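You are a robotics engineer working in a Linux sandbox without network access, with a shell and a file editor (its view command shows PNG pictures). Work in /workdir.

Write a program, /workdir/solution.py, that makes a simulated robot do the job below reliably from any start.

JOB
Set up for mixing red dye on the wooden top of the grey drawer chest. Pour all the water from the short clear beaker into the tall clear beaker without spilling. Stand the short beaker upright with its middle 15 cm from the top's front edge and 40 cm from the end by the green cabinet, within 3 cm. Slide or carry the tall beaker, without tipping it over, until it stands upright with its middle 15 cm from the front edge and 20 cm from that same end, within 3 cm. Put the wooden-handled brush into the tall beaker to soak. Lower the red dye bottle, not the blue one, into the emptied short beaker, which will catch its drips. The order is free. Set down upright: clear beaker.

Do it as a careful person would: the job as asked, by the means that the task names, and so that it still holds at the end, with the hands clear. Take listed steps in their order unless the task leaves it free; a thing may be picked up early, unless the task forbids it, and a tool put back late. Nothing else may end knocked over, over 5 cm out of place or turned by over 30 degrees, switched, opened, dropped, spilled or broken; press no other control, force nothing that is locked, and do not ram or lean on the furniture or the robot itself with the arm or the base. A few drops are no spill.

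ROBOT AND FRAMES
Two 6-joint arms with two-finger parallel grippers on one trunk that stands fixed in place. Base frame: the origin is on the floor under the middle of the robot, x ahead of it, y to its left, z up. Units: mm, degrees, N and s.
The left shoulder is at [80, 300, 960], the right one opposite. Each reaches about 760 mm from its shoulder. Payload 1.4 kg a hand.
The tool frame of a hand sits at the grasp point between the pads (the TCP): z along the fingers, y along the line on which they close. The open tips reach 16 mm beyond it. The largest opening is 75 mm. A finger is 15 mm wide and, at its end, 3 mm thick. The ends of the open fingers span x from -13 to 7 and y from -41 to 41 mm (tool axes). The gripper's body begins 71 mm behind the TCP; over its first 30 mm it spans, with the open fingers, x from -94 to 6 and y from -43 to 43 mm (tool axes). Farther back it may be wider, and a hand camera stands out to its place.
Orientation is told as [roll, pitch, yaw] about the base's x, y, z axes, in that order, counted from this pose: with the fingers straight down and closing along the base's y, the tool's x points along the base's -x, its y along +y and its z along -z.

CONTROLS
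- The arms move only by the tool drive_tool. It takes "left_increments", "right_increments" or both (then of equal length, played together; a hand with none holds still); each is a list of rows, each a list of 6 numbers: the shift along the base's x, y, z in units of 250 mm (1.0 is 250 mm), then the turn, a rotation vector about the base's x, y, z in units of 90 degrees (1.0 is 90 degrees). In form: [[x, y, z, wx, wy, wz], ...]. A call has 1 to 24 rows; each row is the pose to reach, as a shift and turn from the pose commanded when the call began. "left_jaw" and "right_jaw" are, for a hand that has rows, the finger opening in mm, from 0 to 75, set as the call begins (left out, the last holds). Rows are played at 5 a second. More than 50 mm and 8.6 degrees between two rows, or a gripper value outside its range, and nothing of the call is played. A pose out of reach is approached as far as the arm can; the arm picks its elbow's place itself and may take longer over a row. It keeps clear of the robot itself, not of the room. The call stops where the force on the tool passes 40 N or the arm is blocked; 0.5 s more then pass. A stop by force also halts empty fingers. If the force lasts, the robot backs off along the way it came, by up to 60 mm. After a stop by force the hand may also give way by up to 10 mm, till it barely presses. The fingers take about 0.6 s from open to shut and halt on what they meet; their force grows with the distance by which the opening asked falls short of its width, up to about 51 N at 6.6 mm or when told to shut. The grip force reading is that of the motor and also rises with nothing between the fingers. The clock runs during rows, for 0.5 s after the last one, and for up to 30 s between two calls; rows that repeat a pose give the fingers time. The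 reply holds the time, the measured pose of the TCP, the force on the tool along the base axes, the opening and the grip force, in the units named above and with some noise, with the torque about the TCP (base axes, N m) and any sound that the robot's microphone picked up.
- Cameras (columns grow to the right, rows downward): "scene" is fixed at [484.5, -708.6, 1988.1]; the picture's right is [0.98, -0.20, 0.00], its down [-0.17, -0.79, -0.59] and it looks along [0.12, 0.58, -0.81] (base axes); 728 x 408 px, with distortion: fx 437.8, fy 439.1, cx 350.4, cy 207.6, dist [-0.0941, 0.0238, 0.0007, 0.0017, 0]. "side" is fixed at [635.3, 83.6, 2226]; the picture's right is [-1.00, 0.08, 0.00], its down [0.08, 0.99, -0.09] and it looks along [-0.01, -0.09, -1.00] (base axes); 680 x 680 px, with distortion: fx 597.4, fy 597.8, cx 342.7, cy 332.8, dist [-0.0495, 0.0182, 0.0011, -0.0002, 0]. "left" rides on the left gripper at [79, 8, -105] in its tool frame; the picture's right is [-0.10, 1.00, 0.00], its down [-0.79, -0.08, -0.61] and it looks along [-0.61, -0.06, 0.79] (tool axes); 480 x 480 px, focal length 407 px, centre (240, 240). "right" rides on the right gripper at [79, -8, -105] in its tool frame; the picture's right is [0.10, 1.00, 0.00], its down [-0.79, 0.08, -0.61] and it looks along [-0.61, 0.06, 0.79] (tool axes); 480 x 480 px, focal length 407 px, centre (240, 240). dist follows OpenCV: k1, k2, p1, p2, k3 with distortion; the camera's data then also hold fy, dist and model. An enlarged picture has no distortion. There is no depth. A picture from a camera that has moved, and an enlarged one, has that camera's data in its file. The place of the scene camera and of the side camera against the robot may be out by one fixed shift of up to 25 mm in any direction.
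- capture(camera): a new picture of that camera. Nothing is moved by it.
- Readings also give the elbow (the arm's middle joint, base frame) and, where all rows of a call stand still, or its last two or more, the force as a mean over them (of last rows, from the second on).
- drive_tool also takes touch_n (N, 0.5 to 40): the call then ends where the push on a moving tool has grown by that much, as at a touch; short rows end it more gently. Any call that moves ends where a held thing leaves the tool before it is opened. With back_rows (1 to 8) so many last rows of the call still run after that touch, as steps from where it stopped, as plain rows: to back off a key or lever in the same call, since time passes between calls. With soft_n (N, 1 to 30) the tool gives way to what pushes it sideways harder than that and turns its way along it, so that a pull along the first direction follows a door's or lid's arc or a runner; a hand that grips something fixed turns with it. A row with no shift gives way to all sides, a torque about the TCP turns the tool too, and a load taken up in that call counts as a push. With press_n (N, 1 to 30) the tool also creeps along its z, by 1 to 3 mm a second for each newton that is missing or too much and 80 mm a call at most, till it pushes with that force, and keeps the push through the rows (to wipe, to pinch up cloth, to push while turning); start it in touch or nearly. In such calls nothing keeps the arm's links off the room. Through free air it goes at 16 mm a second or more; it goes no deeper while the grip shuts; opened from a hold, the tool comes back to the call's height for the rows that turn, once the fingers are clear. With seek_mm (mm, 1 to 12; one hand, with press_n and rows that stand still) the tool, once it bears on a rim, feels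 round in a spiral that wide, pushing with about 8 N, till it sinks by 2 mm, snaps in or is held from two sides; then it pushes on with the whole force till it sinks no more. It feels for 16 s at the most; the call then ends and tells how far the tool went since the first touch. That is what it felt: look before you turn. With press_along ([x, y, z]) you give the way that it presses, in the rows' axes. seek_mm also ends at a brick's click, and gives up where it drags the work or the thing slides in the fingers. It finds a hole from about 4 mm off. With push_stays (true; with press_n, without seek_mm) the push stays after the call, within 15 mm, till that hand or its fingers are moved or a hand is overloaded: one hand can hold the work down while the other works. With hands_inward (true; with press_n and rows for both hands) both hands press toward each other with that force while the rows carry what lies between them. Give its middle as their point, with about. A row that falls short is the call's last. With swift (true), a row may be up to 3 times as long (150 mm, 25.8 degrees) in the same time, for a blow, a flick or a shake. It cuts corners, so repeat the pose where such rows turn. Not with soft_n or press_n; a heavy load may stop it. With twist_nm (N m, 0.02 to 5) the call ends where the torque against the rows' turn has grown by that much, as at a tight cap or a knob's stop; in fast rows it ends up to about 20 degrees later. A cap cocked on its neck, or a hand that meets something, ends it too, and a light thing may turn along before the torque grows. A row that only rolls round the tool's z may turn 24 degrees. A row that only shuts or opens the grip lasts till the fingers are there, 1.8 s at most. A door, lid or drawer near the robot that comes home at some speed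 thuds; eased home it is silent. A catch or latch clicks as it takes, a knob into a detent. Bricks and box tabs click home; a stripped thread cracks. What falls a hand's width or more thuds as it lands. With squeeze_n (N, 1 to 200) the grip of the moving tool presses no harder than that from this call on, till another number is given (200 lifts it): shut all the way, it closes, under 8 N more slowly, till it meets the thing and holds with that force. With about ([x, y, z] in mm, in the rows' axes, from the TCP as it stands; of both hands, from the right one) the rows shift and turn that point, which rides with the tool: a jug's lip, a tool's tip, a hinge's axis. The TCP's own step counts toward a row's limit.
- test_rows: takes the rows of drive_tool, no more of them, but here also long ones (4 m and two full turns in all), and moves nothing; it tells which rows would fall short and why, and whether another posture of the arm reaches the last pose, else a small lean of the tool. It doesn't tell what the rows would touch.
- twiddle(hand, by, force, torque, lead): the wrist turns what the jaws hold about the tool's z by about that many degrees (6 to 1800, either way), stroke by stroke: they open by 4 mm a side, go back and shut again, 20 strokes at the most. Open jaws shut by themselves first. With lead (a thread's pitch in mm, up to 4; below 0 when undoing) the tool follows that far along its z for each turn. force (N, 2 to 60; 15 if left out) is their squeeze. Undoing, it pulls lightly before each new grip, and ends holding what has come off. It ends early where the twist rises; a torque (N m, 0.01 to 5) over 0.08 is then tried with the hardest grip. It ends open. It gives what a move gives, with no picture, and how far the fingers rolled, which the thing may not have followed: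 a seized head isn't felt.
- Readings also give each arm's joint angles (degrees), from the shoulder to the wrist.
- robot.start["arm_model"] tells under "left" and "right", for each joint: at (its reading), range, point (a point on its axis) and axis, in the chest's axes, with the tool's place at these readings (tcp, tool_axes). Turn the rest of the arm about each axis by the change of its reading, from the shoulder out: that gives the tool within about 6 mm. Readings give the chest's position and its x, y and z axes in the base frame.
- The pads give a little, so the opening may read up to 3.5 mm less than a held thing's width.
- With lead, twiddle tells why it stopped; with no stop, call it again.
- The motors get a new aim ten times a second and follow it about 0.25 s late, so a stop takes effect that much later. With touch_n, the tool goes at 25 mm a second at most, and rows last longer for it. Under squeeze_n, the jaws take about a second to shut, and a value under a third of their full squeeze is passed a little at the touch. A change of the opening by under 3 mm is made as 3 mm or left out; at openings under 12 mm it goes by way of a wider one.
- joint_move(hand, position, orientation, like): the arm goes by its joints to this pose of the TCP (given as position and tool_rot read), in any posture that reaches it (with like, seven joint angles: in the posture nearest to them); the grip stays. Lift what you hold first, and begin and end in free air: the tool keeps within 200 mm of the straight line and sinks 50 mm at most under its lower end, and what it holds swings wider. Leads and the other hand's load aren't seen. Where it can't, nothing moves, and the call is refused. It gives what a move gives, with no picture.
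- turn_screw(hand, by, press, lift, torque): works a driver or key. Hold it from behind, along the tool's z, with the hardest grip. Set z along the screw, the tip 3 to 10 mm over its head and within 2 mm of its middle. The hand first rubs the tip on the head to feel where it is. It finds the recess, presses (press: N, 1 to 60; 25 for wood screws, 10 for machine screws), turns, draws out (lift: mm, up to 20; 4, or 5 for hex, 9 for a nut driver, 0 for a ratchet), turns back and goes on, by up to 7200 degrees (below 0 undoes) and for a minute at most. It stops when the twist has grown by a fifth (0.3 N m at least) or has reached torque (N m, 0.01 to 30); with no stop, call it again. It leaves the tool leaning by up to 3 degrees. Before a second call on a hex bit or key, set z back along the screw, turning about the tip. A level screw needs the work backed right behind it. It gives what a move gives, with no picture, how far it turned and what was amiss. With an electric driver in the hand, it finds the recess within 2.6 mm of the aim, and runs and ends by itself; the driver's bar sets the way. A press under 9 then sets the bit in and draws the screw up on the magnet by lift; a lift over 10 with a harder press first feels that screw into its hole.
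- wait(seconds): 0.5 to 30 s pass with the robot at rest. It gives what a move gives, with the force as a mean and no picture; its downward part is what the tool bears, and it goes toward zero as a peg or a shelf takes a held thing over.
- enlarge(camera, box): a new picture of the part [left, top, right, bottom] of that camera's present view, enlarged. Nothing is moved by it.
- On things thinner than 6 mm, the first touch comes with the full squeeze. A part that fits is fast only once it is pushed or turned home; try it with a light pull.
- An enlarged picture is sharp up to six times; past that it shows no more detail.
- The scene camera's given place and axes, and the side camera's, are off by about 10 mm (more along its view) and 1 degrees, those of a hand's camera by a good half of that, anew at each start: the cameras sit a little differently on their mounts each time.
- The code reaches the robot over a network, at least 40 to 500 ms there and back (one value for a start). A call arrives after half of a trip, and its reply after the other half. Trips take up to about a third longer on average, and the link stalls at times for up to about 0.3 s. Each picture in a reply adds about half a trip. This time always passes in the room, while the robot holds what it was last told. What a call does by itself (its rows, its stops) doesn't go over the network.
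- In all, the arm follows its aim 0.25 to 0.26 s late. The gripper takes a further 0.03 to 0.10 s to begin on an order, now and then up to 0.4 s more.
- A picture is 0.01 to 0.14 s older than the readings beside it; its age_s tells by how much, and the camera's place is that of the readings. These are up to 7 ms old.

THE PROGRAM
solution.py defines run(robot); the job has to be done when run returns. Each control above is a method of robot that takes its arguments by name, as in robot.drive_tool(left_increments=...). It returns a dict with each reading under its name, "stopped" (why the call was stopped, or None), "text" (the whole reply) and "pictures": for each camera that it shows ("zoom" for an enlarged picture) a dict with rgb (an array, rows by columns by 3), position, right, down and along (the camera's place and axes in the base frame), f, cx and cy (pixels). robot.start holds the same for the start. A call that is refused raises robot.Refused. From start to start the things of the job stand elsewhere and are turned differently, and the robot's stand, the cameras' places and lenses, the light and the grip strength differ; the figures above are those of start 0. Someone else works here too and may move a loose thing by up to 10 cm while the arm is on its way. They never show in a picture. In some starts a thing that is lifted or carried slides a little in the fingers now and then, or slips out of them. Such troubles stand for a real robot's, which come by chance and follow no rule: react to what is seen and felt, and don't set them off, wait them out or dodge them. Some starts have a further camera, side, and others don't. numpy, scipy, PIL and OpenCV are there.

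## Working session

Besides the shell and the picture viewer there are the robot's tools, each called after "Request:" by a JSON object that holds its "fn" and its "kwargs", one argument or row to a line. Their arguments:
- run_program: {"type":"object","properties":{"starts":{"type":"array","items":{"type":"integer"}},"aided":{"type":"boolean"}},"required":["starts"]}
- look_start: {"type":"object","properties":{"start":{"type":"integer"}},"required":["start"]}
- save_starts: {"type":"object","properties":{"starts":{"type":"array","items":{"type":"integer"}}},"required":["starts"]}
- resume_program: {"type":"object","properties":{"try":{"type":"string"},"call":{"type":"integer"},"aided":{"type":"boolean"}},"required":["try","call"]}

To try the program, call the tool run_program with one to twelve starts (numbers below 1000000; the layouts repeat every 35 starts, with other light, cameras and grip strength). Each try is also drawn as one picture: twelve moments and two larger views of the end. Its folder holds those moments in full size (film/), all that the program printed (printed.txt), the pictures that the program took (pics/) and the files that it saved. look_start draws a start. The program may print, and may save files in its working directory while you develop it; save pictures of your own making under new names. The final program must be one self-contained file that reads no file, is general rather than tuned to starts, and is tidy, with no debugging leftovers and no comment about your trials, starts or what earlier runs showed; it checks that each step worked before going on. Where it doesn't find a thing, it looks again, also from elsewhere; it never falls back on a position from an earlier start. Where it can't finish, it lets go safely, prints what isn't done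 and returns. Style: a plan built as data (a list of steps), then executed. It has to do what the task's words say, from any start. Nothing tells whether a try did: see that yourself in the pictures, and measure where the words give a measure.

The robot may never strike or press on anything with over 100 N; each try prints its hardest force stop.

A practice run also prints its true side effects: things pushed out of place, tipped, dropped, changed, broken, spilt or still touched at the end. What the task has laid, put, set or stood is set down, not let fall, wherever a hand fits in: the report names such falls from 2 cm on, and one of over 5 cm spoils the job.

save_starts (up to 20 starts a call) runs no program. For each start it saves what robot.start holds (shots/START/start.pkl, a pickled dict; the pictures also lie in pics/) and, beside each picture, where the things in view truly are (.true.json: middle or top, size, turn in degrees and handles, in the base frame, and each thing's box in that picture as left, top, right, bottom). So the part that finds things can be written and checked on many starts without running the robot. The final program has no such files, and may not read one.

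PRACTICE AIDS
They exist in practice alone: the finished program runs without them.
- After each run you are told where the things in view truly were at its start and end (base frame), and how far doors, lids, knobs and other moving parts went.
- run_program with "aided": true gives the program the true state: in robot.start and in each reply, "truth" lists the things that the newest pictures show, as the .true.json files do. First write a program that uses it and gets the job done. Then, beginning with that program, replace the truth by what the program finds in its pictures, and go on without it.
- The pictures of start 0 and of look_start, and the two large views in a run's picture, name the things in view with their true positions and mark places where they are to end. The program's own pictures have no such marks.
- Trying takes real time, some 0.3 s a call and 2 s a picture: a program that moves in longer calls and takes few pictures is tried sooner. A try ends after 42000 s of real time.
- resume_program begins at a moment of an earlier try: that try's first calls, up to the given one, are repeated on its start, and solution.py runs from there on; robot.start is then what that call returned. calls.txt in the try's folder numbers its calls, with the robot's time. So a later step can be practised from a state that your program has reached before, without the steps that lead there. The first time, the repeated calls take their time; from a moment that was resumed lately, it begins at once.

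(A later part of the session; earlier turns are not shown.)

```bash
cd /workdir; cat src/60_job.py
```

```text
# ---------------------------------------------------------------------------- the work

ATTEMPTS, SETBACKS_IN_A_ROW = 14, 5

# The deeper the fingers reach over a beaker's curved wall, the farther it holds them apart.
FIRM_PINCH = 4.2

# A rim is taken to lie this much higher till it is seen from close by.
RIM_MARGIN = 5.0

# As shifts and turns: how far a load may slide between the pads (in the tool frame), and
# how far it may hang from where the readings put it (ahead of the hand, aside and up).
SLIDE = {TALL: (7, 1.5, 7, 2.5, 6, 2.5), SHORT: (7, 1.5, 7, 2.5, 6, 2.5),
         RED: (4, 1.5, 4, 1.5, 6, 1.5)}
SAG = {**dict.fromkeys(SLIDE, (8, 8, 3, 2.5, 3.5, 2.5)), BRUSH: (8, 8, 8, 3, 9, 3)}
TURNED_FAR = (1.5, 1, 1.5, 1, 3, 1)

# A beaker that the top takes over moves this far ahead, as the wrist springs back.
SPRING_BACK = 5.0

# The match from which a thing counts as seen: from afar, by the hand that takes it, and
# from afar while it is held.
SURE = {TALL: 0.47, SHORT: 0.47, RED: 0.35, BLUE: 0.32, BRUSH: 0.3}
SURE_NEAR = {TALL: 0.48, SHORT: 0.48, RED: 0.55, BRUSH: 0.35}
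SURE_HELD = {TALL: 0.38, SHORT: 0.38, RED: 0.3, BRUSH: 0.36}
SURE_HANDLE = 0.42

# Other places for the hands, which uncover the top and look down on it.
VANTAGES = [{side: shift(*shoulder) @ turn("z", np.sign(shoulder[1]) * yaw) @ shift(220, 0, 180)
             @ turn("y", -34.0) @ FINGERS_DOWN for side, shoulder in SHOULDERS.items()}
            for yaw in (45, 5, -35)]


def easiest(cost, purpose):
    """The indices of the spin and of the lean with which a held thing strains least."""
    if cost.min() >= IMPOSSIBLE:
        raise NoWay(f"no way to {purpose} with this grip")
    return np.unravel_index(np.argmin(cost + LEAN_COSTS), cost.shape)


def required_way(scene, step, sides):
    way = choose_way(scene, step, sides)
    if way.cost >= IMPOSSIBLE:
        raise NoWay(f"no way to {step}")
    return way


def find_load(views, name, tool, held):
    """Where a load hangs, as the mean of what those views tell that show enough of it."""
    expected = tool @ held
    pivot = shift(*tool[:3, 3]) @ turn("z", heading(tool[:, 1]) - 90)
    spreads = [np.multiply(SAG[name], factor) for factor in (1, TURNED_FAR)]
    changes, weights = [np.zeros((2, 3))], [0.01]
    for view in views:
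        if view.shows(name, expected) > 0.3:
            seen = fit_sparingly(view, SHAPES[name], expected, spreads, pivot)
            changes.append(difference(expected, untwisted(seen.pose, expected)))
            weights.append(max(seen.match - SURE_HELD[name], 0) * seen.in_sight)
    return moved(expected, *np.average(changes, 0, weights))


class Job:
    def __init__(self, robot):
        self.robot = robot
        self.arms = {side: Arm(robot, side) for side in SHOULDERS}
        self.eyes = Eyes(robot, self.arms)
        self.scene = Scene(None, {}, doubt=20.0)

    # Looking

    def wake(self):
        """Raise the hands to rest, and learn how their cameras sit."""
        for side, arm in self.arms.items():
            arm.jaw, views = 75.0, []
            for pose in (moved(arm.aim, UP * max((REST[side] - arm.aim)[2, 3], 0)), REST[side]):
                arm.follow([pose])
                views.append(self.eyes.finger_view(arm))
            self.eyes.tie_to_fingers(arm, views)

    def views_of_top(self):
        corners = mixes((-50, TOP_SIZE[0]), (-60, TOP_SIZE[1]), (0, 160)).T
        return self.eyes.fixed_views(transform(self.scene.top, corners))

    def locate(self, views, name, others):
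        """Where the views show a thing, apart from these other things; None if nowhere."""
        things = self.scene.things
        if name == BRUSH and TALL in things and self.scene.poured:
            if find_handle(views, things[TALL]).match > SURE_HANDLE:
                return self.scene.goal(BRUSH)
        others = {other: things[other] for other in others if other != CONTAINERS.get(name)}
        views = [view.without(others) for view in views]
        stayed = self.stayed(views, name)
        if stayed.match < SURE[name]:
            for upright in {BRUSH: [False], RED: [True, False]}.get(name, [True]):
                found = search(views, self.scene, name, upright)
                if found.match > max(SURE[name], stayed.match + 0.12) and found.in_sight > 0.4:
                    return found.pose
        return stayed.pose if stayed.match > 0.65 * SURE[name] else None

    def stayed(self, views, name):
        """The sighting of a thing about where it was; without a match if that is hidden."""
        pose = self.scene.things.get(name)
        if pose is not None and (name != BRUSH or lean(pose) > 45):
            sighting = revisit(views, name, pose)
            if sighting.in_sight > 0.2:
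                return sighting
        return Sighting(pose, 0.0, 0.0)

    def survey(self, views, names):
        """Find these things, the plainest first. Gives the names of those not seen."""
        def plainness(name):
            if name == BRUSH:
                return -1
            if name in self.scene.things:
                return self.stayed(views, name).match
            return search(views, self.scene, name, True).match

        found, unseen = [name for name in self.scene.things if name not in names], []
        for name in sorted(names, key=plainness, reverse=True):
            pose = self.locate(views, name, found)
            if pose is None:
                unseen.append(name)
            else:
                self.scene.things[name] = pose
                found.append(name)
        return unseen

    def take_stock(self):
        """Find the top and all things, with the hands at rest or, if need be, elsewhere."""
        unseen = list(PROFILES)
        for vantage in [{}, *VANTAGES]:
            for side, pose in vantage.items():
                self.arms[side].follow([pose])
            if self.scene.top is None:
                self.scene.top = self.eyes.tie_to_top()
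            if self.scene.top is not None:
                self.realign(UP * (TOP_HEIGHT - self.scene.top[2, 3]))
                unseen = self.survey(self.views_of_top(), unseen)
                for side in vantage:
                    if unseen:
                        unseen = self.survey([self.eyes.hand_view(self.arms[side])], unseen)
            if not set(unseen) - {BLUE}:
                break
        for side in vantage:
            self.arms[side].follow([VANTAGES[1][side], REST[side]])
        for name in set(unseen) - {BLUE}:
            print(f"The {name} is nowhere to be seen.")
            self.scene.things.pop(name, None)

    def confirm(self, views, load=None):
        """Check that what these views show of the things stands where it stood."""
        for name in self.scene.without(load).things:
            if self.scene.container_of(name) or self.scene.contents(name):
                continue
            sighting = self.stayed(views, name)
            if sighting.in_sight > 0.6:
                if sighting.match < 0.65 * SURE[name]:
                    raise Setback(f"the {name} is no longer where it stood")
                if sighting.match > SURE[name]:
                    self.scene.things[name] = sighting.pose

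    def realign(self, offset):
        """Shift all that the fixed cameras tell, so that it agrees with the arm at work."""
        self.eyes.shift_all(shift(*offset))
        self.scene = self.scene.shifted(shift(*offset))

    def sight(self, arm, name, guess, spread):
        """A thing's pose as the hand's camera sees it, within about spread of the guess."""
        turns = np.full(3, 0.8 + spread / 12) * (1, 1, 3 if lean(guess) > 45 else 0)
        spreads = np.outer((1, 1.8), (spread, spread, min(spread, 8), *turns))
        sighting = fit_sparingly(self.eyes.hand_view(arm), SHAPES[name], guess, spreads)
        if sighting.match < SURE_NEAR[name] or sighting.in_sight < 0.04:
            raise Setback(f"the hand's camera does not see the {name} where it stood")
        return sighting.pose

    def check_hold(self, arm):
        """Check that the load is still held, and see how it now lies in the fingers. Of the
        brush the hand's camera sees too little for that."""
        name, expected = arm.load[0], arm.pose @ arm.load[1]
        if not arm.holds(name):
            raise Setback(f"the {name} is not in the fingers")
        if name in SLIDE:
            spreads = [np.multiply(SLIDE[name], factor) for factor in (0.35, 1, TURNED_FAR)]
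            seen = fit_sparingly(self.eyes.hand_view(arm), SHAPES[name], expected, spreads,
                                 arm.pose)
            if seen.match > SURE_NEAR[name] and seen.in_sight > 0.15:
                arm.load = name, inverse(arm.pose) @ untwisted(seen.pose, expected)

    def check_load(self, arm):
        """See with the fixed cameras where the load truly hangs among the other things. Its
        height is better known from the lift, unless it has been turned over since."""
        self.check_hold(arm)
        name, held = arm.load
        x, y, z = arm.pose[:3, 3]
        views = self.eyes.fixed_views(
            mixes((x - 170, x + 170), (y - 170, y + 170), (TOP_HEIGHT, z + 20)).T)
        if views:
            hanging = find_load(views, name, arm.pose, held)
            self.confirm([view.without({name: hanging}) for view in views], name)
            offset = (arm.pose - hanging @ inverse(held))[:3, 3]
            self.realign(offset * (1, 1, name == BRUSH))
            arm.load = name, inverse(arm.pose) @ moved(hanging, offset)

    # Handling

    def travel(self, arm, target):
        name = arm.load[0] if arm.load else None
        way = route(arm.side, self.scene.without(name), arm.aim, target,
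                    arm.width if name else arm.jaw, arm.load)
        if way is None:
            raise NoWay(f"the {arm.side} arm finds no free way")
        if not name:
            return arm.follow(way[1:])
        for waypoint in way[1:]:
            arm.follow([waypoint], *((12.0, 4.0) if self.scene.is_filled(name) else (18.0, 6.5)))
            arm.settle(4.0)

    def look_closer(self, arm, step, way):
        """Look at the thing with the hand that is to take it. Gives the way that then suits."""
        name, grip = step.name, way.source @ way.grip
        arm.jaw = JAW[name]
        self.travel(arm, lookout(arm.side, self.scene, name, grip))
        self.confirm(self.views_of_top())
        seen = self.sight(arm, name, way.source, 10 + self.scene.doubt / 2)
        if name in BEAKERS:
            # A beaker that seems to lean tells that the hand leans, and with it the way ahead.
            ahead = (seen @ way.grip - arm.pose)[:3, 3]
            seen = moved(seen, np.cross(np.cross(seen[:3, 2], UP), ahead) + RIM_MARGIN * UP)
        self.realign((seen @ way.grip - grip)[:3, 3])
        self.scene.doubt = 0.0
        return required_way(self.scene.with_thing(name, seen), step, [arm.side])

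    def pick(self, arm, name, way):
        """Close in on a thing, grip it and lift it."""
        self.travel(arm, hovering(name, way.source, way.grip))
        arm.settle()
        source = self.sight(arm, name, way.source, 4)
        arm.way_out = hovering(name, source, way.grip)
        arm.follow([arm.way_out, source @ way.grip], 8.0)
        arm.settle(most=12.0)
        arm.tare()
        arm.set_jaw(0.0)
        for _ in range(2):
            if name in BEAKERS and arm.width < FIRM_PINCH:
                arm.set_jaw(24.0)
                arm.go(moved(arm.aim, -4 * UP), 8.0, most=8.0)
                arm.set_jaw(0.0)
        if not arm.holds(name):
            raise Setback(f"the fingers missed the {name}")
        arm.load, arm.way_out, arm.lead = (name, inverse(way.grip)), None, np.zeros(6)
        self.check_hold(arm)
        self.realign(UP * (arm.pose - self.scene.things[name] @ inverse(arm.load[1]))[2, 3])
        arm.go(moved(arm.pose, UP * lift_height(name, self.scene.container_of(name))), 8.0, 3.0)
        self.check_load(arm)

    def pour(self, arm):
        """Tilt the short beaker over the tall one, stage by stage, until it has run dry."""
        def costs():
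            return pour_costs(arm.side, self.scene, slants @ inverse(arm.load[1]))

        def tools(tilts):
            slant = slants[np.argmin(costs()[facing] + LEAN_COSTS)]
            return (pouring(self.scene.things[TALL], SPINS[facing], hand, np.array(tilts))
                    @ slant @ inverse(arm.load[1]))

        rim, hand = shift(0.0, 0.0, HEIGHT[SHORT]), np.sign(inverse(arm.load[1])[1, 3])
        slants = rim @ turn("y", LEANS) @ inverse(rim)
        facing, _ = easiest(costs(), "pour")
        self.travel(arm, tools(0))
        reached = [0]
        try:
            for tilt in POUR_CURVE[1:, 0]:
                if reached[-1] in (0, 30):
                    self.check_load(arm)
                elif reached[-1] in (60, 90):
                    self.check_hold(arm)
                arm.follow(tools([reached[-1], tilt]), 10.0, 4.0 if tilt <= 30 else 2.2)
                reached.append(tilt)
                arm.settle(3.0, rounds=1)
            self.robot.wait(seconds=3)
            self.check_hold(arm)
            if lean(arm.pose @ arm.load[1]) < 94:
                raise Setback("the short beaker did not tilt far enough to run dry")
            self.scene.poured = True
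        finally:
            if arm.holds(SHORT):
                arm.follow(tools(reached[::-1]), 18.0, 5.0)

    def put(self, arm, step):
        """Carry the load over its place, lower it till it stands, let go and back off."""
        def costs():
            return grip_costs(arm.side, self.scene, name, slants @ inverse(arm.load[1]),
                              step.place(self.scene), step.container)

        def over_place():
            cost, poses = costs()
            return (shift(0.0, 0.0, height) @ poses[spin] @ shift(-spring_back, 0.0, 0.0)
                    @ slants[np.argmin(cost[spin] + LEAN_COSTS)] @ inverse(arm.load[1]))

        name, height = step.name, lift_height(step.name, step.container)
        slants = turn("y", LEANS * (lean(step.place(self.scene)) < 45))
        spring_back = SPRING_BACK * (name in BEAKERS)
        spin, _ = easiest(costs()[0], step)
        self.travel(arm, over_place())
        self.check_load(arm)
        arm.go(over_place(), 6.0)
        if arm.sink(height) > 40:
            arm.follow([over_place()], 8.0)
            raise Setback(f"the {name} met the rim of the {step.container}")
        self.scene = self.scene.with_thing(name, step.place(self.scene))
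        arm.way_out = hovering(name, arm.pose @ arm.load[1], inverse(arm.load[1]))
        self.let_go(arm, JAW[name])

    def let_go(self, arm, opening):
        arm.set_jaw(opening)
        way_out, arm.way_out, arm.load, arm.lead = arm.way_out, None, None, np.zeros(6)
        arm.go(way_out, 8.0, 6.0)

    def perform(self, step):
        """Do one step of the plan and check that it worked."""
        way = required_way(self.scene, step, SHOULDERS)
        arm = self.arms[way.side]
        try:
            way = self.look_closer(arm, step, way)
            self.pick(arm, step.name, way)
            if step.pour:
                self.pour(arm)
            self.put(arm, step)
        except Setback:
            self.scene.failures += (way,)
            raise
        self.travel(arm, REST[arm.side])
        self.take_stock()
        if step.aside is None and step.name in [other.name for other in open_steps(self.scene)]:
            raise Setback(f"the {step.name} did not end at its place")

    def set_down(self, arm):
        """Put the load back, or on the nearest free spot that suits the grip, or else lower
        it where it hangs."""
        def cost(step):
            place = step.place(self.scene)
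            costs, _ = grip_costs(arm.side, self.scene, name, inverse(held)[None], place, None)
            return apart(place, arm.pose @ held) / 10 + costs.min()

        name, held = arm.load
        spots = [inverse(self.scene.top) @ self.scene.things[name], *free_spots(self.scene, name)]
        steps = [step for spot in spots if is_ready(self.scene, step := Step(name, aside=spot))]
        for step in sorted(steps, key=cost)[:8]:
            with suppress(NoWay):
                return self.put(arm, step)
        if arm.sink(clearance(self.scene, arm.pose, arm.load)) > 40:
            raise NoWay(f"no way to set the {name} down")
        arm.way_out = backed_off(arm.side, self.scene.without(name), arm.pose, JAW[name])
        return self.let_go(arm, JAW[name])

    def unload(self, arm):
        """Set the load down or, if it has left the fingers, note where it must have landed."""
        name, hanging = arm.load[0], arm.pose @ arm.load[1]
        if arm.width < HELD_WIDTHS[name][0]:
            attitude = lying(name, heading(hanging[:, 2])) if name == BRUSH else np.eye(4)
            self.scene.things[name], arm.load = self.scene.spot(*hanging[:2, 3]) @ attitude, None
        else:
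            self.survey([view.without({name: hanging}) for view in self.views_of_top()],
                        [other for other in PROFILES if other != name])
            self.set_down(arm)

    def get_ready(self):
        """Empty the hands safely, bring them to rest and see how things stand."""
        if self.scene.top is None:
            self.wake()
        for arm in self.arms.values():
            if arm.way_out is not None:
                self.let_go(arm, max(arm.jaw, 40.0))
            if arm.load:
                self.unload(arm)
            if np.linalg.norm((arm.aim - REST[arm.side])[:3, 3]) > 20:
                with suppress(Setback):
                    arm.go(backed_off(arm.side, self.scene, arm.aim, arm.jaw), 12.0, 6.0)
                self.survey(self.views_of_top(), list(PROFILES))
                self.travel(arm, REST[arm.side])
        self.take_stock()


def run(robot):
    job, setbacks = Job(robot), 0
    for attempt in range(ATTEMPTS + 1):
        giving_up = attempt == ATTEMPTS or setbacks == SETBACKS_IN_A_ROW
        try:
            job.get_ready()
            plan = [] if giving_up else make_plan(job.scene)
            if plan:
                print("Plan:", "; ".join(map(str, plan)))
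            for step in plan:
                job.perform(step)
                setbacks = 0
            if not plan or not open_steps(job.scene):
                break
        except (Setback, robot.Refused) as setback:
            print("Setback:", setback)
            setbacks += 1
            if giving_up:
                break
    undone = open_steps(job.scene)
    print("Not done: " + "; ".join(map(str, undone)) if undone else "All is done.")
```

```bash
cd /workdir; cat src/10_geom.py src/25_route.py
```

```text
"""Set up for mixing red dye on the drawer chest.

Both beakers are wider than the jaws, so they are pinched by the wall; the bottle is
taken by its cap and the brush by the end of its handle. The fixed cameras find the top
and the things on it, a hand's camera guides each grip. Units are mm and degrees; a pose
is a 4 x 4 matrix in the base frame.
"""
import re
from contextlib import suppress
from copy import copy
from dataclasses import dataclass, replace

import cv2
import numpy as np
from scipy.spatial.transform import Rotation

# ---------------------------------------------------------------------------- the job

# The top's frame starts at its front corner by the green cabinet: x runs along the
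# front edge and y towards the wall.
TOP_HEIGHT = 920.0
TOP_SIZE = (1060.0, 640.0)
TOP_THICKNESS = 20.0
TALL, SHORT, RED, BLUE, BRUSH = ("tall beaker", "short beaker", "red bottle", "blue bottle",
                                 "brush")
BEAKERS = (TALL, SHORT)
GOALS = {TALL: (200.0, 150.0), SHORT: (400.0, 150.0)}
GOAL_TOLERANCE, GOAL_TOLERANCE_IN_USE = 19.0, 24.0
CONTAINERS = {RED: SHORT, BRUSH: TALL}
FLOOR_THICKNESS = 4.0

# A thing's frame starts at the middle of its foot (the brush's: of its bristles' end),
# with z along its axis. Profiles list (z, radius).
BOTTLE_PROFILE = ((0, 25.5), (90, 25.5), (108, 11), (114, 11), (114.1, 13), (130, 13))
PROFILES = {
    TALL: ((0, 42.5), (150, 50)),
    SHORT: ((0, 34), (100, 40)),
    RED: BOTTLE_PROFILE,
    BLUE: BOTTLE_PROFILE,
    BRUSH: ((0, 14), (58, 14), (58.1, 8.5), (183, 8.5), (188, 4)),
}
HEIGHT = {name: profile[-1][0] for name, profile in PROFILES.items()}
LYING_AXIS_HEIGHT = {BRUSH: 8.0, RED: 25.5}

# --------------------------------------------------------------------------- geometry

UP = np.array([0.0, 0.0, 1.0])
FINGERS_DOWN = np.diag([-1.0, 1.0, -1.0, 1.0])


def shift(x, y, z):
    """Translation(s); the arguments broadcast."""
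    offset = np.stack(np.broadcast_arrays(x, y, z), -1)
    pose = np.broadcast_to(np.eye(4), offset.shape[:-1] + (4, 4)).copy()
    pose[..., :3, 3] = offset
    return pose


def turn(axis, degrees):
    """Rotation(s) about the axis 'x', 'y' or 'z'."""
    i, j = {"x": (1, 2), "y": (2, 0), "z": (0, 1)}[axis]
    angle = np.radians(degrees)
    pose = np.broadcast_to(np.eye(4), np.shape(angle) + (4, 4)).copy()
    pose[..., i, i] = pose[..., j, j] = np.cos(angle)
    pose[..., j, i] = np.sin(angle)
    pose[..., i, j] = -np.sin(angle)
    return pose


def moved(pose, offset, spin=(0.0, 0.0, 0.0)):
    """The pose shifted, and turned about its own origin, in base axes."""
    result = pose.copy()
    result[:3, :3] = Rotation.from_rotvec(spin, degrees=True).as_matrix() @ pose[:3, :3]
    result[:3, 3] += offset
    return result


def difference(start, end):
    """The shift and the rotation vector that lead from one pose to another."""
    spin = Rotation.from_matrix(end[:3, :3] @ start[:3, :3].T).as_rotvec(degrees=True)
    return end[:3, 3] - start[:3, 3], spin


def between(start, end, step, turn_step):
    """Evenly spaced poses after start, up to and including end."""
    offset, spin = difference(start, end)
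    count = int(max(np.linalg.norm(offset) / step, np.linalg.norm(spin) / turn_step)) + 1
    share = np.arange(1, count + 1)[:, None] / count
    poses = shift(*(start[:3, 3] + share * offset).T)
    poses[:, :3, :3] = (Rotation.from_rotvec(share * spin, degrees=True).as_matrix()
                        @ start[:3, :3])
    return poses


def along(waypoints, step, turn_step):
    return np.concatenate([between(a, b, step, turn_step)
                           for a, b in zip(waypoints, waypoints[1:])])


def transform(pose, points):
    """Points (n, 3) under a pose or a stack of poses."""
    return (np.asarray(points, float) @ np.swapaxes(pose[..., :3, :3], -1, -2)
            + pose[..., None, :3, 3])


def inverse(pose):
    return np.linalg.inv(pose)


def unit(vectors):
    return vectors / np.maximum(np.linalg.norm(vectors, axis=-1, keepdims=True), 1e-9)


def limited(vector, most):
    return vector * most / max(np.linalg.norm(vector), most)


def ramp(value, low, high):
    return np.clip((value - low) / (high - low), 0, 1)


def heading(vector):
    return np.degrees(np.arctan2(vector[1], vector[0]))


def lean(pose):
    """The angle between a thing's axis and the vertical."""
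    return np.degrees(np.arccos(np.clip(pose[2, 2], -1, 1)))


def untwisted(pose, like):
    """A round thing's pose, spun about its own axis to agree best with another."""
    return pose @ turn("z", heading(pose[:3, :3].T @ like[:3, 0]))


def apart(a, b):
    """The level distance between the origins of two poses."""
    return np.linalg.norm(a[:2, 3] - b[:2, 3])


def lying(name, direction):
    """A thing flat on the ground, its axis pointing that way from its foot at the origin."""
    return shift(0.0, 0.0, LYING_AXIS_HEIGHT[name]) @ turn("z", direction) @ turn("y", 90.0)


def mixes(*ranges):
    """All mixes of one value from each range, as one row for each range."""
    return np.reshape(np.meshgrid(*ranges), (len(ranges), -1)).astype(float)


def circle(radius, z, count):
    angle = np.arange(count) * 2 * np.pi / count
    return np.stack([radius * np.cos(angle), radius * np.sin(angle), np.full(count, z)], 1)


def radius_at(name, z):
    return np.interp(z, *np.transpose(PROFILES[name]))


# ------------------------------------------------------------------ reach and clearance

SHOULDERS = {"left": np.array([60.0, 300.0, 960.0]), "right": np.array([60.0, -300.0, 960.0])}
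UPPER_ARM, FOREARM, FOREARM_SET, SHOULDER_OFFSET, WRIST_LINK = 264.0, 252.2, 13.75, 20.0, 74.0
TCP_FROM_WRIST = np.array([44.0, 0.0, 166.3])

# In the tool frame: the hand's camera, and a line of sight that passes the fingertips.
HAND_CAMERA = np.array([79.0, 0.0, -105.0])
HAND_SIGHT = np.array([-0.39, 0.0, 0.92])

REST = {side: shift(285.0, shoulder[1], 1020.0) @ turn("y", -50.0) @ FINGERS_DOWN
        for side, shoulder in SHOULDERS.items()}


def posture(side, tools):
    """For tool poses (n, 4, 4): the degrees left to the nearest joint limit, and the
    places of the elbow and of the forearm's end."""
    wrist = tools[:, :3, 3] - tools[:, :3, :3] @ TCP_FROM_WRIST - SHOULDERS[side]
    outward = unit(wrist * [1, 1, 0])
    normal = np.cross(UP, outward)
    tool_x, tool_z = tools[:, :3, 0], tools[:, :3, 2]
    pitch = np.arctan2((tool_z * outward).sum(1), tool_z[:, 2]) % (2 * np.pi)
    link = outward * np.sin(pitch)[:, None] + UP * np.cos(pitch)[:, None]
    forearm_end = wrist - WRIST_LINK * link
    out, up = (forearm_end * outward).sum(1) - SHOULDER_OFFSET, forearm_end[:, 2]
    span = np.hypot(out, up)
    bend = np.arccos(np.clip((span ** 2 - UPPER_ARM ** 2 - FOREARM ** 2)
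                             / (2 * UPPER_ARM * FOREARM), -1, 1))
    lift = np.arctan2(out, up) - np.arctan2(FOREARM * np.sin(bend),
                                            UPPER_ARM + FOREARM * np.cos(bend))
    swing = np.arcsin(np.clip((tool_z * normal).sum(1), -1, 1))
    roll = np.arccos(np.clip((np.cross(normal, link) * tool_x).sum(1), -1, 1))
    camera = transform(tools, [HAND_CAMERA])[:, 0] - SHOULDERS[side]
    slack = np.min([
        np.linalg.norm(np.maximum(camera, (-np.inf, -np.inf, 0)), axis=1) - 105,
        100 - np.abs(np.degrees(np.arctan2(wrist[:, 1], wrist[:, 0]))),
        np.degrees(lift) + 70,
        170 - FOREARM_SET - np.degrees(bend),
        (UPPER_ARM + FOREARM - span) / 2,
        88 - np.abs(np.degrees(pitch - lift - bend) - FOREARM_SET),
        75 - np.abs(np.degrees(swing)),
        118 - np.degrees(roll),
    ], axis=0)
    elbow = (outward * (SHOULDER_OFFSET + UPPER_ARM * np.sin(lift))[:, None]
             + UP * UPPER_ARM * np.cos(lift)[:, None])
    return slack, elbow + SHOULDERS[side], forearm_end + SHOULDERS[side]


def finger_spheres(jaw):
    """Rows of (x, y, z, radius) in the tool frame."""
    one = ((-1, 2, 10, 6), (-2, 3, -6, 8), (-5, 8, -28, 12), (-9, 12, -54, 16),
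           (-32, 8, -44, 15), (-58, 8, -62, 14))
    return np.array([(x, sign * (jaw / 2 + y), z, r) for x, y, z, r in one for sign in (-1, 1)])


HAND_SPHERES = np.array(
    [(x, y, -90, 21) for x in (-14, -44, -74) for y in (-27, 0, 27)]
    + [(-44, 0, -125, 36), (-44, 0, -166, 40), (10, 0, -125, 10), (35, 0, -120, 10),
       (58, 0, -115, 12), (84, 0, -112, 22)], float)


def thing_spheres(name):
    levels = np.linspace(0, HEIGHT[name], int(HEIGHT[name] / 30) + 2)
    rings = np.concatenate([circle(radius_at(name, z), z, 12) for z in levels])
    return np.column_stack([rings, np.zeros(len(rings))])


def distance_to(name, pose, points):
    """The distance of points from a thing, taken as solid; negative inside."""
    local = (points - pose[:3, 3]) @ pose[:3, :3]
    z = local[..., 2]
    side = np.hypot(local[..., 0], local[..., 1]) - radius_at(name, z)
    end = np.maximum(z - HEIGHT[name], -z)
    return (np.hypot(np.maximum(side, 0), np.maximum(end, 0))
            + np.minimum(np.maximum(side, end), 0))


def arm_spheres(side, tool, jaw):
    """Spheres that amply fill a whole arm, as rows of (x, y, z, radius) in the base frame."""
    _, (elbow,), (forearm_end,) = posture(side, tool[None])
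    wrist = transform(tool, [-TCP_FROM_WRIST])[0]
    across = unit(np.cross(UP, wrist - SHOULDERS[side]))
    forearm_start = elbow + 60 * np.cross(unit(forearm_end - elbow), across)
    wrist_motor = wrist + 58 * np.cross(unit(wrist - forearm_end), across)
    chain = [SHOULDERS[side], elbow, forearm_start, forearm_end, wrist, wrist_motor]
    links = np.linspace(chain[:-1], chain[1:], 8).reshape(-1, 3)
    hand = np.concatenate([HAND_SPHERES, finger_spheres(jaw)])
    return np.block([[transform(tool, hand[:, :3]), hand[:, 3:] + np.minimum(hand[:, 3:], 11)],
                     [links, np.full((len(links), 1), 48.0)]])


@dataclass
class Scene:
    """What is known: the top's pose, the poses of the things on it, whether the water is
    poured, by how much more than usual all these places may be off, and the ways that
    came to nothing."""
    top: np.ndarray
    things: dict
    poured: bool = False
    doubt: float = 0.0
    failures: tuple = ()

    def spot(self, x, y):
        """An upright pose on the top."""
        return shift(x, y, self.top[2, 3])

    def goal(self, name):
        """Where a thing is to end."""
        if name in CONTAINERS:
            return shift(*self.things[CONTAINERS[name]][:3, 3] + FLOOR_THICKNESS * UP)
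        return self.top @ shift(*GOALS[name], 0.0)

    def container_of(self, name):
        container = CONTAINERS.get(name)
        if {name, container} <= set(self.things) and lean(self.things[name]) < 45:
            if apart(self.things[name], self.things[container]) < radius_at(container, 0):
                return container
        return None

    def contents(self, name):
        return [other for other in self.things if name and self.container_of(other) == name]

    def is_filled(self, name):
        return name == (TALL if self.poured else SHORT)

    def is_placed(self, name):
        """Whether a beaker stands at its goal. One in use isn't moved again for a little."""
        in_use = self.is_filled(name) or self.contents(name)
        tolerance = GOAL_TOLERANCE_IN_USE if in_use else GOAL_TOLERANCE
        return name in self.things and apart(self.things[name], self.goal(name)) < tolerance

    def with_thing(self, name, pose):
        """The scene with a thing elsewhere, along with what stands in it."""
        carried = {other: moved(self.things[other], (pose - self.things[name])[:3, 3])
                   for other in self.contents(name)}
        return replace(self, things={**self.things, **carried, name: pose})

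    def without(self, name):
        gone = [name, *self.contents(name)]
        return replace(self, things={n: pose for n, pose in self.things.items() if n not in gone})

    def shifted(self, change):
        return replace(self, top=change @ self.top,
                       things={name: change @ pose for name, pose in self.things.items()})

    def gap(self, side, points, radii, floor=True):
        """The least gap from spheres (n, k) to the things, the wall, the cabinet, the
        other hand at rest and, if asked, the top."""
        local = (points - self.top[:3, 3]) @ self.top[:3, :3]
        other = REST["right" if side == "left" else "left"][:3, 3] - (90, 0, 0)
        gaps = [TOP_SIZE[1] - local[..., 1],
                np.maximum(local[..., 0] + 270, 130 - local[..., 1]),
                np.linalg.norm((points - other)[..., :2], axis=-1) - 120]
        gaps += [distance_to(name, pose, points) for name, pose in self.things.items()]
        if self.contents(TALL):  # the handle may lean out over any part of the rim
            gaps.append(distance_to(TALL, moved(self.things[TALL], 30 * UP), points))
        if floor:
            gaps.append(local[..., 2] + self.doubt)
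        return (np.min(gaps, axis=0) - radii).min(axis=1)


def clearance(scene, tools, load):
    """How high above the top a load hangs at these tool poses."""
    points = transform(tools @ load[1], thing_spheres(load[0])[:, :3])
    return points[..., 2].min(-1) - scene.top[2, 3]


def route(side, scene, start, end, jaw, load=None):
    """Waypoints from start to end that keep clear of everything, or None.

    Plain ways are tried along with random detours. A load is carried just above the top
    as far as may be, so that it can't fall far, and a beaker turns about the vertical only.
    """
    def strain_at(tools):
        return strain(side, scene, tools, jaw, load=load, on_top=bool(load))

    def cost_of(waypoints):
        tools = along(waypoints, 14.0, 7.0)
        cost, fall = strain_at(tools), 0.0
        cost[:3 * cramped[0]] = cost[::-1][:3 * cramped[1]] = 0
        if load:
            heights, low = clearance(scene, tools, load), CARRY_HEIGHT[load[0]]
            lowest = min(clearance(scene, start, load), heights[-1], low) - 3
            cost += IMPOSSIBLE * (heights < lowest)
            fall = FALL_COST[load[0]] * np.interp(heights - low, (3, 30, 90), (0, 1, 1.5))
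        return cost.max() + (0.3 * cost + 0.25 + fall).sum() + 0.5 * len(waypoints)

    def part_way(share):
        offset, spin = difference(start, end)
        return moved(start, share * offset, share * spin)

    def at_height(pose, z):
        return moved(pose, UP * (z - pose[2, 3]))

    def varied(pose, offset, spin):
        pose = moved(pose, offset, spin * (UP if load and load[0] in BEAKERS else 1))
        if load and (height := clearance(scene, pose, load)) < 60:
            return moved(pose, UP * (CARRY_HEIGHT[load[0]] - height))
        return pose

    def detour(share):
        pose = part_way(share)
        spin = random.normal(0, (8, 8, 17)) - pose[:3, 1] * random.normal(10, 15)
        return varied(pose, random.normal((-25, 0, 35), (80, 80, 60)), spin)

    random = np.random.default_rng(0)
    cramped = strain_at(np.stack([start, end])) >= IMPOSSIBLE
    long_way_round = moved(part_way(0.5), np.zeros(3), 180 * UP)
    stepped = [[start, at_height(pose, start[2, 3]), at_height(pose, end[2, 3]), end]
               for pose in map(part_way, np.linspace(0.1, 0.9, 9))]
    raised = [[start, *(at_height(pose, max(z, pose[2, 3])) for pose in through), end]
              for through in ([start, end], [start, long_way_round, end])
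              for z in range(990, 1280, 30)]
    best = min([start, end], [start, at_height(start, end[2, 3]), end],
               [start, at_height(end, start[2, 3]), end], *stepped, *raised, key=cost_of)
    least = cost_of(best)
    for attempt in range(1500):
        if attempt > 400 and least < IMPOSSIBLE:
            break
        way = list(best)
        k = random.integers(1, len(way))
        if attempt % 3 == 0:
            way[1:-1] = map(detour, np.sort(random.uniform(0, 1, random.integers(1, 4))))
        elif attempt % 3 == 1 or k == len(way) - 1:
            middle = moved(way[k - 1], *np.multiply(difference(way[k - 1], way[k]), 0.5))
            way.insert(k, varied(middle, random.normal(0, 45, 3), random.normal(0, 8, 3)))
        else:
            way[k] = varied(way[k], random.normal(0, 20, 3), random.normal(0, 5, 3))
        cost = cost_of(way)
        if cost < least:
            best, least = way, cost
    return best if least < IMPOSSIBLE else None
```

```bash
cd /workdir; cat src/20_plan.py src/40_arm.py
```

```text
# --------------------------------------------------------------------------- planning

IMPOSSIBLE, EASY_COST, STEP_COST = 1e4, 18.0, 12.0
JAW = {TALL: 40.0, SHORT: 38.0, RED: 56.0, BRUSH: 44.0}
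BRUSH_GRIP = 167.0
CARRY_HEIGHT = {TALL: 15.0, SHORT: 13.0, RED: 18.0, BRUSH: 25.0}
FALL_COST = {TALL: 1.5, SHORT: 1.5, RED: 0.8, BRUSH: 0.3}
SPINS = np.arange(0.0, 360.0, 10.0)
LEANS = np.array([0.0, -4.0, 4.0, -8.0, 8.0, -12.0, 12.0])
LEAN_COSTS = LEANS ** 2 / 3
LOOK_AT = {TALL: 125.0, SHORT: 75.0, RED: 100.0, BRUSH: 60.0}

# The short beaker's tilt, and how far its lip then lies inside and above the tall rim.
POUR_CURVE = np.array([(0, -24, 38), (15, -4, 49), (30, 16, 58), (45, 28, 52), (60, 32, 40),
                       (75, 34, 31), (90, 36, 27), (104, 38, 30)], float)


def strain(side, scene, tools, jaw, target=None, load=None, on_top=False):
    """A cost for each tool pose, rising as the joint limits or obstacles come near.

    The fingers may touch the target. load is (name, its pose in the tool frame). With
    on_top the fingers and the load may touch the top as well.
    """
    shape = tools.shape[:-2]
    tools = tools.reshape(-1, 4, 4)
    slack, elbow, forearm_end = posture(side, tools)
    cost = np.full(len(tools), IMPOSSIBLE)
    reached = slack > 0.5
    if not reached.any():
        return cost.reshape(shape)
    tools, elbow, forearm_end = tools[reached], elbow[reached], forearm_end[reached]
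    share = np.linspace(0, 1, 5)[None, :, None]
    forearm = elbow[:, None] * share + forearm_end[:, None] * (1 - share)
    free = finger_spheres(jaw)
    if load:
        carried = thing_spheres(load[0])
        carried[:, :3] = transform(load[1], carried[:, :3])
        free = np.concatenate([free, carried])
    gap = np.min([
        scene.gap(side, forearm, 42.0),
        scene.gap(side, transform(tools, HAND_SPHERES[:, :3]), HAND_SPHERES[:, 3]),
        scene.without(target).gap(side, transform(tools, free[:, :3]), free[:, 3], not on_top),
    ], axis=0)
    cost[reached] = np.where(gap < 3, IMPOSSIBLE,
                             (np.maximum(28 + scene.doubt - gap, 0) / 5) ** 2
                             + (np.maximum(8 - slack[reached], 0) / 1.5) ** 2)
    return cost.reshape(shape)


def grips(name, container, filled):
    """The ways to hold a thing, filled with water or not, that goes into this container or
    into none: tool poses in its frame, and a cost for each."""
    if name in BEAKERS:
        pitch, hand = mixes([*range(25, 70, 3), *range(70, 79, 2)], (-1, 1))
        # A long, level finger would wedge the curved wall out of the pinch. At the edge of
        # reach the wall is pinched short of its side, which swings the beaker nearer.
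        length = np.interp(pitch, (30, 45, 60), (46, 39, 33))
        depth = length / 2 * np.cos(np.radians(pitch)) + np.interp(pitch, (46, 64), (0, 4))
        early = np.interp(pitch, (70, 78), (0, 20))
        wall = np.sqrt((radius_at(name, HEIGHT[name] - depth) - 3) ** 2 - early ** 2)
        tools = (shift(-9 - early, hand * wall, HEIGHT[name] - depth) @ turn("x", -3.0 * hand)
                 @ turn("y", -pitch) @ FINGERS_DOWN @ shift(-7.0, 0.0, length / 2 - 16))
        shallow = np.maximum(pitch - (53 if filled else 61), 0) / 2
        return tools, (1 + filled) * (np.maximum(pitch - 38, 0) / 8) ** 2 + shallow ** 2
    if name == BRUSH:
        pitch, height, flip = mixes(np.arange(55, 116, 5), [BRUSH_GRIP], [0])
        if not container:
            pitch, height, flip = mixes((60, 75, 90, 105, 120), (80, 115, 150), (0, 180))
        tools = (shift(0.0, 0.0, height) @ turn("y", -pitch) @ FINGERS_DOWN
                 @ shift(0.0, 0.0, -7.0) @ turn("z", flip))
        return tools, ((pitch - 82) / 15) ** 2
    pitch = np.arange(30.0, 96, 5)
    tools = (shift(0.0, 0.0, HEIGHT[name] - 8.5) @ turn("y", -pitch) @ FINGERS_DOWN
             @ shift(1.0, 0.0, -4.0))
    return tools, ((pitch - 50) / 20) ** 2


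def hovering(name, things, grip):
    """The tool poses from which a grip is closed in on, and to which it is left."""
    if name in BEAKERS:
        return things @ shift(-8.0, 0.0, 12 - 44 * grip[..., 2, 2]) @ grip
    if name == BRUSH:
        return shift(0.0, 0.0, 12.0) @ things @ grip @ shift(0.0, 0.0, -30.0)
    return things @ shift(-30.0, 0.0, 6.0) @ grip


def backed_off(side, scene, tool, jaw):
    """A tool pose in reach that lifts the fingers off whatever they were at."""
    back, nod = mixes((25, 10), range(-15, 16, 5))
    tools = shift(0.0, 0.0, 20.0) @ tool @ shift(0.0, 0.0, -back) @ turn("y", nod)
    return tools[np.argmin(strain(side, scene, tools, jaw) + (nod / 6) ** 2)]


def lookout(side, scene, name, grip):
    """A tool pose like the grip, from which the hand's camera has the thing in full view."""
    pitch = lean(grip @ FINGERS_DOWN)
    spin, nod, distance = mixes(range(-40, 41, 20), range(-10, 31, 10), range(175, 266, 30))
    aim = transform(scene.things[name], [(0, 0, LOOK_AT[name])])[0]
    tools = turn("z", spin) @ moved(grip, -grip[:3, 3]) @ turn("y", nod)
    tools = shift(*aim) @ tools @ shift(*-(HAND_CAMERA + distance[:, None] * HAND_SIGHT).T)
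    cost = (strain(side, scene, tools, JAW[name]) + (spin / 18) ** 2 + ((distance - 235) / 30) ** 2
            + (nod / 14) ** 2 + (np.maximum(pitch - nod - 52, 0) / 8) ** 2)
    return tools[np.argmin(cost)]


def pouring(tall, facing, hand, tilts):
    """The short beaker's poses at these tilts. It is held on the side `hand` (+1: its
    y side), and its x axis keeps the direction `facing`."""
    inside, above = (np.interp(tilts, POUR_CURVE[:, 0], POUR_CURVE[:, k]) for k in (1, 2))
    lip = shift(0.0, hand * (radius_at(TALL, HEIGHT[TALL]) - inside), HEIGHT[TALL] + above)
    from_lip = shift(0.0, hand * radius_at(SHORT, HEIGHT[SHORT]), -HEIGHT[SHORT])
    return shift(*tall[:3, 3]) @ turn("z", facing) @ lip @ turn("x", hand * tilts) @ from_lip


def awkwardness(side, things):
    """A small cost for reaching round a thing instead of straight at it."""
    outward = unit((things[..., :3, 3] - SHOULDERS[side]) * [1, 1, 0])
    return 6 * (1 - (outward * things[..., :3, 0]).sum(-1))


def attitudes(name, pose):
    """A thing's pose spun about its own axis, which changes nothing but where a grip
    comes from, and a cost for each spin."""
    if lean(pose) > 45:
        roll = np.arange(-20.0, 21, 5)
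        return pose @ turn("z", roll), (roll / 7) ** 2
    return pose @ turn("z", SPINS), np.zeros(len(SPINS))


def lift_height(name, container):
    return CARRY_HEIGHT[name] + (HEIGHT[container] - FLOOR_THICKNESS if container else 0)


def grip_costs(side, scene, name, tools, place, container):
    """The costs (spins, grips) of taking a thing from a place or of putting it there, and
    the thing's pose for each spin."""
    poses, spin_cost = attitudes(name, place)
    things = poses[:, None]
    path = np.stack([things @ tools, hovering(name, things, tools),
                     shift(0.0, 0.0, lift_height(name, container)) @ things @ tools])
    cost = strain(side, scene.with_thing(name, place), path, JAW[name], container or name,
                  on_top=True).max(0)
    return cost + spin_cost[:, None] + (lean(place) < 45) * awkwardness(side, things), poses


def pour_costs(side, scene, tools):
    """The costs (facings, grips) of emptying the held short beaker into the tall one, which
    is best done from the side on which it stood."""
    cost = np.empty((len(SPINS), len(tools)))
    others, tall = scene.without(SHORT), scene.things[TALL]
    near_side = unit((scene.things[SHORT] - tall)[:2, 3])
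    for k, grip in enumerate(tools):
        things = pouring(tall, SPINS[:, None], np.sign(grip[1, 3]), POUR_CURVE[:, 0])
        cost[:, k] = (strain(side, others, things @ grip, 10.0, TALL, (SHORT, inverse(grip))).max(1)
                      + awkwardness(side, things[:, 0])
                      + 7 * (1 - unit((things[:, 0] - tall)[:, :2, 3]) @ near_side))
    return cost


@dataclass
class Step:
    """Take a thing, empty it on the way if so told, and put it at its goal or, with aside,
    at that pose in the top's frame."""
    name: str
    pour: bool = False
    aside: np.ndarray = None

    @property
    def container(self):
        return CONTAINERS.get(self.name) if self.aside is None else None

    def place(self, scene):
        return scene.goal(self.name) if self.aside is None else scene.top @ self.aside

    def outcome(self, scene):
        return replace(scene.with_thing(self.name, self.place(scene)),
                       poured=scene.poured or self.pour)

    def __str__(self):
        if self.aside is not None:
            return f"set the {self.name} aside"
        if self.container:
            return f"put the {self.name} into the {self.container}"
        return self.pour * "pour the water and " + f"stand the {self.name} at its place"


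@dataclass
class Way:
    """How a step is done: the arm, the grip, and the thing's pose spun to suit it."""
    cost: float
    side: str = None
    grip: np.ndarray = None
    source: np.ndarray = None


def open_steps(scene):
    """The steps of the job that are still to do."""
    done = {TALL: scene.is_placed(TALL), SHORT: scene.is_placed(SHORT) and scene.poured,
            RED: scene.is_placed(SHORT) and scene.container_of(RED),
            BRUSH: scene.container_of(BRUSH)}
    return [Step(name, pour=name == SHORT and not scene.poured) for name in done if not done[name]]


def is_ready(scene, step):
    """Whether all that must come before a step is done, and its place is free."""
    if step.name not in scene.things or step.pour and TALL not in scene.things:
        return False
    if step.container:
        return scene.poured and scene.is_placed(step.container)
    if step.name == SHORT and scene.contents(SHORT):
        return False
    body = transform(step.place(scene), thing_spheres(step.name)[:, :3])
    return all(distance_to(name, pose, body).min() > 10
               for name, pose in scene.without(step.name).things.items())


def likeness(poses, other):
    """1 for equal poses, falling off as they differ by 30 mm or 12 degrees."""
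    change = poses - other
    return np.exp(-(change[..., :3, 3] ** 2).sum(-1) / 30 ** 2
                  - (change[..., :3, :3] ** 2).sum((-1, -2)) / (2 * np.radians(12) ** 2))


def choose_way(scene, step, sides=tuple(SHOULDERS)):
    """The way with the least strain. It leaves room for the load to turn in the fingers,
    and keeps away from grips that came to nothing."""
    name, best = step.name, Way(IMPOSSIBLE)
    if not is_ready(scene, step):
        return best
    filled = scene.is_filled(name)
    tools, grip_cost = grips(name, step.container, filled)
    neighbours = likeness(tools, tools[:, None]) ** 2
    for side in sides:
        put = grip_costs(side, scene, name, tools, step.place(scene), step.container)[0].min(0)
        if put.min() >= best.cost:
            continue
        pick, sources = grip_costs(side, scene, name, tools, scene.things[name],
                                   scene.container_of(name))
        pick += sum(6 * likeness(sources[:, None] @ tools, way.source @ way.grip)
                    + 4 * likeness(tools, way.grip) for way in scene.failures if way.side == side)
        cost = STEP_COST + 5 * (filled and not step.pour) + grip_cost + pick.min(0)
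        if step.pour:
            hopeful = (neighbours * (cost + put < best.cost)).max(1) > 0.3
            put[hopeful] += pour_costs(side, scene, tools[hopeful]).min(0)
        cost += put + (neighbours * np.minimum(put, 6)).max(1)
        k = np.argmin(cost)
        if cost[k] < best.cost:
            best = Way(cost[k], side, tools[k], sources[np.argmin(pick[:, k])])
    return best


def best_order(scene):
    """The cheapest order of the open steps, with its cost. Steps that can't be done are
    left out, at a high cost."""
    todo = open_steps(scene)
    orders = [(IMPOSSIBLE * len(todo), [])]
    for step in todo:
        cost = choose_way(scene, step).cost
        if cost < IMPOSSIBLE:
            later_cost, later = best_order(step.outcome(scene))
            orders.append((cost + later_cost, [step, *later]))
    return min(orders, key=lambda order: order[0])


def free_spots(scene, name):
    """Poses in the top's frame where a thing is in nobody's way."""
    rests = [np.eye(4)]
    if name == BRUSH:
        rests = [lying(name, direction) @ shift(0.0, 0.0, -HEIGHT[name] / 2)
                 for direction in (25.0, 155.0)]
    taken = list(scene.without(name).things.items())
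    if name in CONTAINERS:
        taken += [(other, scene.goal(other)) for other in GOALS]
    spacing = 45 if name in BEAKERS else 65
    spots = [shift(x, y, 0.0) @ rest for x in np.arange(85.0, 950, spacing)
             for y in np.arange(90.0, 420, spacing) for rest in rests]
    body = thing_spheres(name)[:, :3]
    return [spot for spot in spots if transform(spot, body)[:, :2].min() > 30
            and not (name in GOALS and apart(scene.top @ spot, scene.goal(name)) < 45)
            and min(apart(scene.top @ spot, shift(*point)) for point in SHOULDERS.values()) < 600
            and all(distance_to(other, pose, transform(scene.top @ spot, body)).min() > 35
                    for other, pose in taken)]


def aside_steps(scene, name):
    """The most promising steps that set a thing aside, for the other arm or for later."""
    later = scene
    if name in CONTAINERS:
        later = scene.with_thing(TALL, scene.goal(TALL)).with_thing(SHORT, scene.goal(SHORT))
    rated = []
    for spot in free_spots(scene, name):
        step = Step(name, aside=spot)
        cost = choose_way(scene, step).cost
        if cost < IMPOSSIBLE:
            rated.append((cost + choose_way(step.outcome(later), Step(name)).cost, cost, step))
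    chosen = []
    for _, cost, step in sorted(rated, key=lambda entry: entry[0]):
        if all(apart(step.aside, other.aside) > 100 for _, other in chosen):
            chosen.append((cost, step))
    return chosen[:5 if name in BEAKERS else 3]


def make_plan(scene):
    """The list of steps that does the rest of the job with the least strain."""
    opening, scene = [], replace(scene, doubt=0.0)
    cost, steps = best_order(scene)
    while cost > EASY_COST * len(steps) and len(opening) < 3:
        trials = [(aside_cost, aside, *best_order(aside.outcome(scene)))
                  for name in JAW if name in scene.things
                  for aside_cost, aside in aside_steps(scene, name)]
        better = [trial for trial in trials if trial[0] + trial[2] < cost]
        if not better:
            break
        _, aside, cost, steps = min(better, key=lambda trial: trial[0] + trial[2])
        opening.append(aside)
        scene = aside.outcome(scene)
    return opening + steps


# ------------------------------------------------------------------------------ moving

ROW_UNITS = np.repeat((250.0, 90.0), 3)
HELD_WIDTHS = {TALL: (2.5, 17), SHORT: (2.5, 17), RED: (19, 32), BRUSH: (11, 23)}


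class Setback(Exception):
    """A step did not go as planned; the job goes on from a fresh look."""


class NoWay(Setback):
    """A move was not begun, for want of reach or room."""


class Arm:
    """One arm. Its joints are soft, so the command is kept apart from the reading."""

    def __init__(self, robot, side):
        self.robot, self.side = robot, side
        self.reading = robot.start
        self.command = self.pose
        self.jaw = self.width
        self.lead = np.zeros(6)
        self.load = None  # what it holds: (name, the thing's pose in the tool frame)
        self.way_out = None  # while the fingers are round a thing: the pose to back off to

    @property
    def aim(self):
        """The pose last aimed at."""
        return moved(self.command, -self.lead[:3], -self.lead[3:])

    @property
    def pose(self):
        rotation = Rotation.from_euler("xyz", self.reading[f"{self.side}_tool_rot"], degrees=True)
        pose = shift(*self.reading[f"{self.side}_position"])
        pose[:3, :3] = rotation.as_matrix()
        return pose @ FINGERS_DOWN

    @property
    def width(self):
        return self.reading[f"{self.side}_gripper_width"]

    def holds(self, name):
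        """Whether the shut fingers stand as far apart as on this thing."""
        return HELD_WIDTHS[name][0] < self.width < HELD_WIDTHS[name][1]

    def play(self, poses):
        """Send one row for each pose, led by what the arm is known to trail."""
        poses, shortfalls = list(poses), 0
        while poses:
            aims = [moved(pose, self.lead[:3], self.lead[3:]) for pose in poses[:24]]
            rows = [(np.concatenate(difference(self.command, aim)) / ROW_UNITS).tolist()
                    for aim in aims]
            self.reading = self.robot.drive_tool(
                **{f"{self.side}_increments": rows, f"{self.side}_jaw": self.jaw})
            if self.reading["stopped"]:
                self.command, self.lead = self.pose, np.zeros(6)
                raise Setback(self.reading["stopped"])
            short = re.search(r"out of reach.*?row (\d+).*?by ([\d.]+) mm", self.reading["text"])
            self.command, poses = aims[-1], poses[int(short[1]) if short else 24:]
            if short:  # such a row ends the call, with the command at the nearest pose in reach
                self.command = moved(self.pose, self.lead[:3], self.lead[3:])
                shortfalls += 1
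                if float(short[2]) > 20 or shortfalls > 8:
                    raise Setback(f"a pose is out of the {self.side} arm's reach")
                if poses:
                    poses[:1] = between(self.aim, poses[0], 45.0, 8.0)

    def follow(self, waypoints, step=30.0, turn_step=6.5):
        """Go through the waypoints from the pose last aimed at, easing in and out."""
        fine = along([self.aim, *waypoints], step / 8, turn_step / 8)
        done, chosen = 0, []
        while done < len(fine):
            left = len(fine) - done
            done += min(8, 3 + done // 2, max(2, left // 2), left)
            chosen.append(fine[done - 1])
        self.play(chosen)

    def settle(self, tolerance=2.0, most=45.0, rounds=4):
        """Lead the command further, by no more than `most`, till the reading lies at the aim."""
        before = self.lead
        for _ in range(rounds):
            offset, spin = difference(self.pose, self.aim)
            if np.linalg.norm(offset) < tolerance and np.linalg.norm(spin) < 1.5:
                return
            more = self.lead - before + np.concatenate([limited(offset, 35.0), limited(spin, 7.0)])
            more = np.concatenate([limited(more[:3], most), limited(more[3:], most / 5)])
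            aim, self.lead = self.aim, before + more
            self.play([aim] * 2)
        if np.linalg.norm(difference(self.pose, self.aim)[0]) > 16:
            raise Setback(f"the {self.side} hand does not get to its aim")

    def go(self, target, step, tolerance=2.0, most=45.0):
        self.follow([target], step)
        self.settle(tolerance, most)

    def tare(self):
        """Count the lead from here, so that it tells what a load adds."""
        self.command, self.lead = self.aim, np.zeros(6)

    def sink(self, height):
        """Go down by steps until the load, about that far above its ground, holds the hand
        up. Gives what is left of the height."""
        stuck = 0.0
        while height > -25 and stuck < np.interp(height, (2, 12), (7, 24)):
            step, before = np.clip(height / 4, 5, 12), self.pose[2, 3]
            self.follow([moved(self.aim, -step * UP)], 10.0)
            sunk = before - self.pose[2, 3]
            height, stuck = height - sunk, max(stuck + step - 1.8 * sunk, 0)
        return height

    def set_jaw(self, opening):
        self.jaw = opening
        self.play([self.aim] * 5)
```

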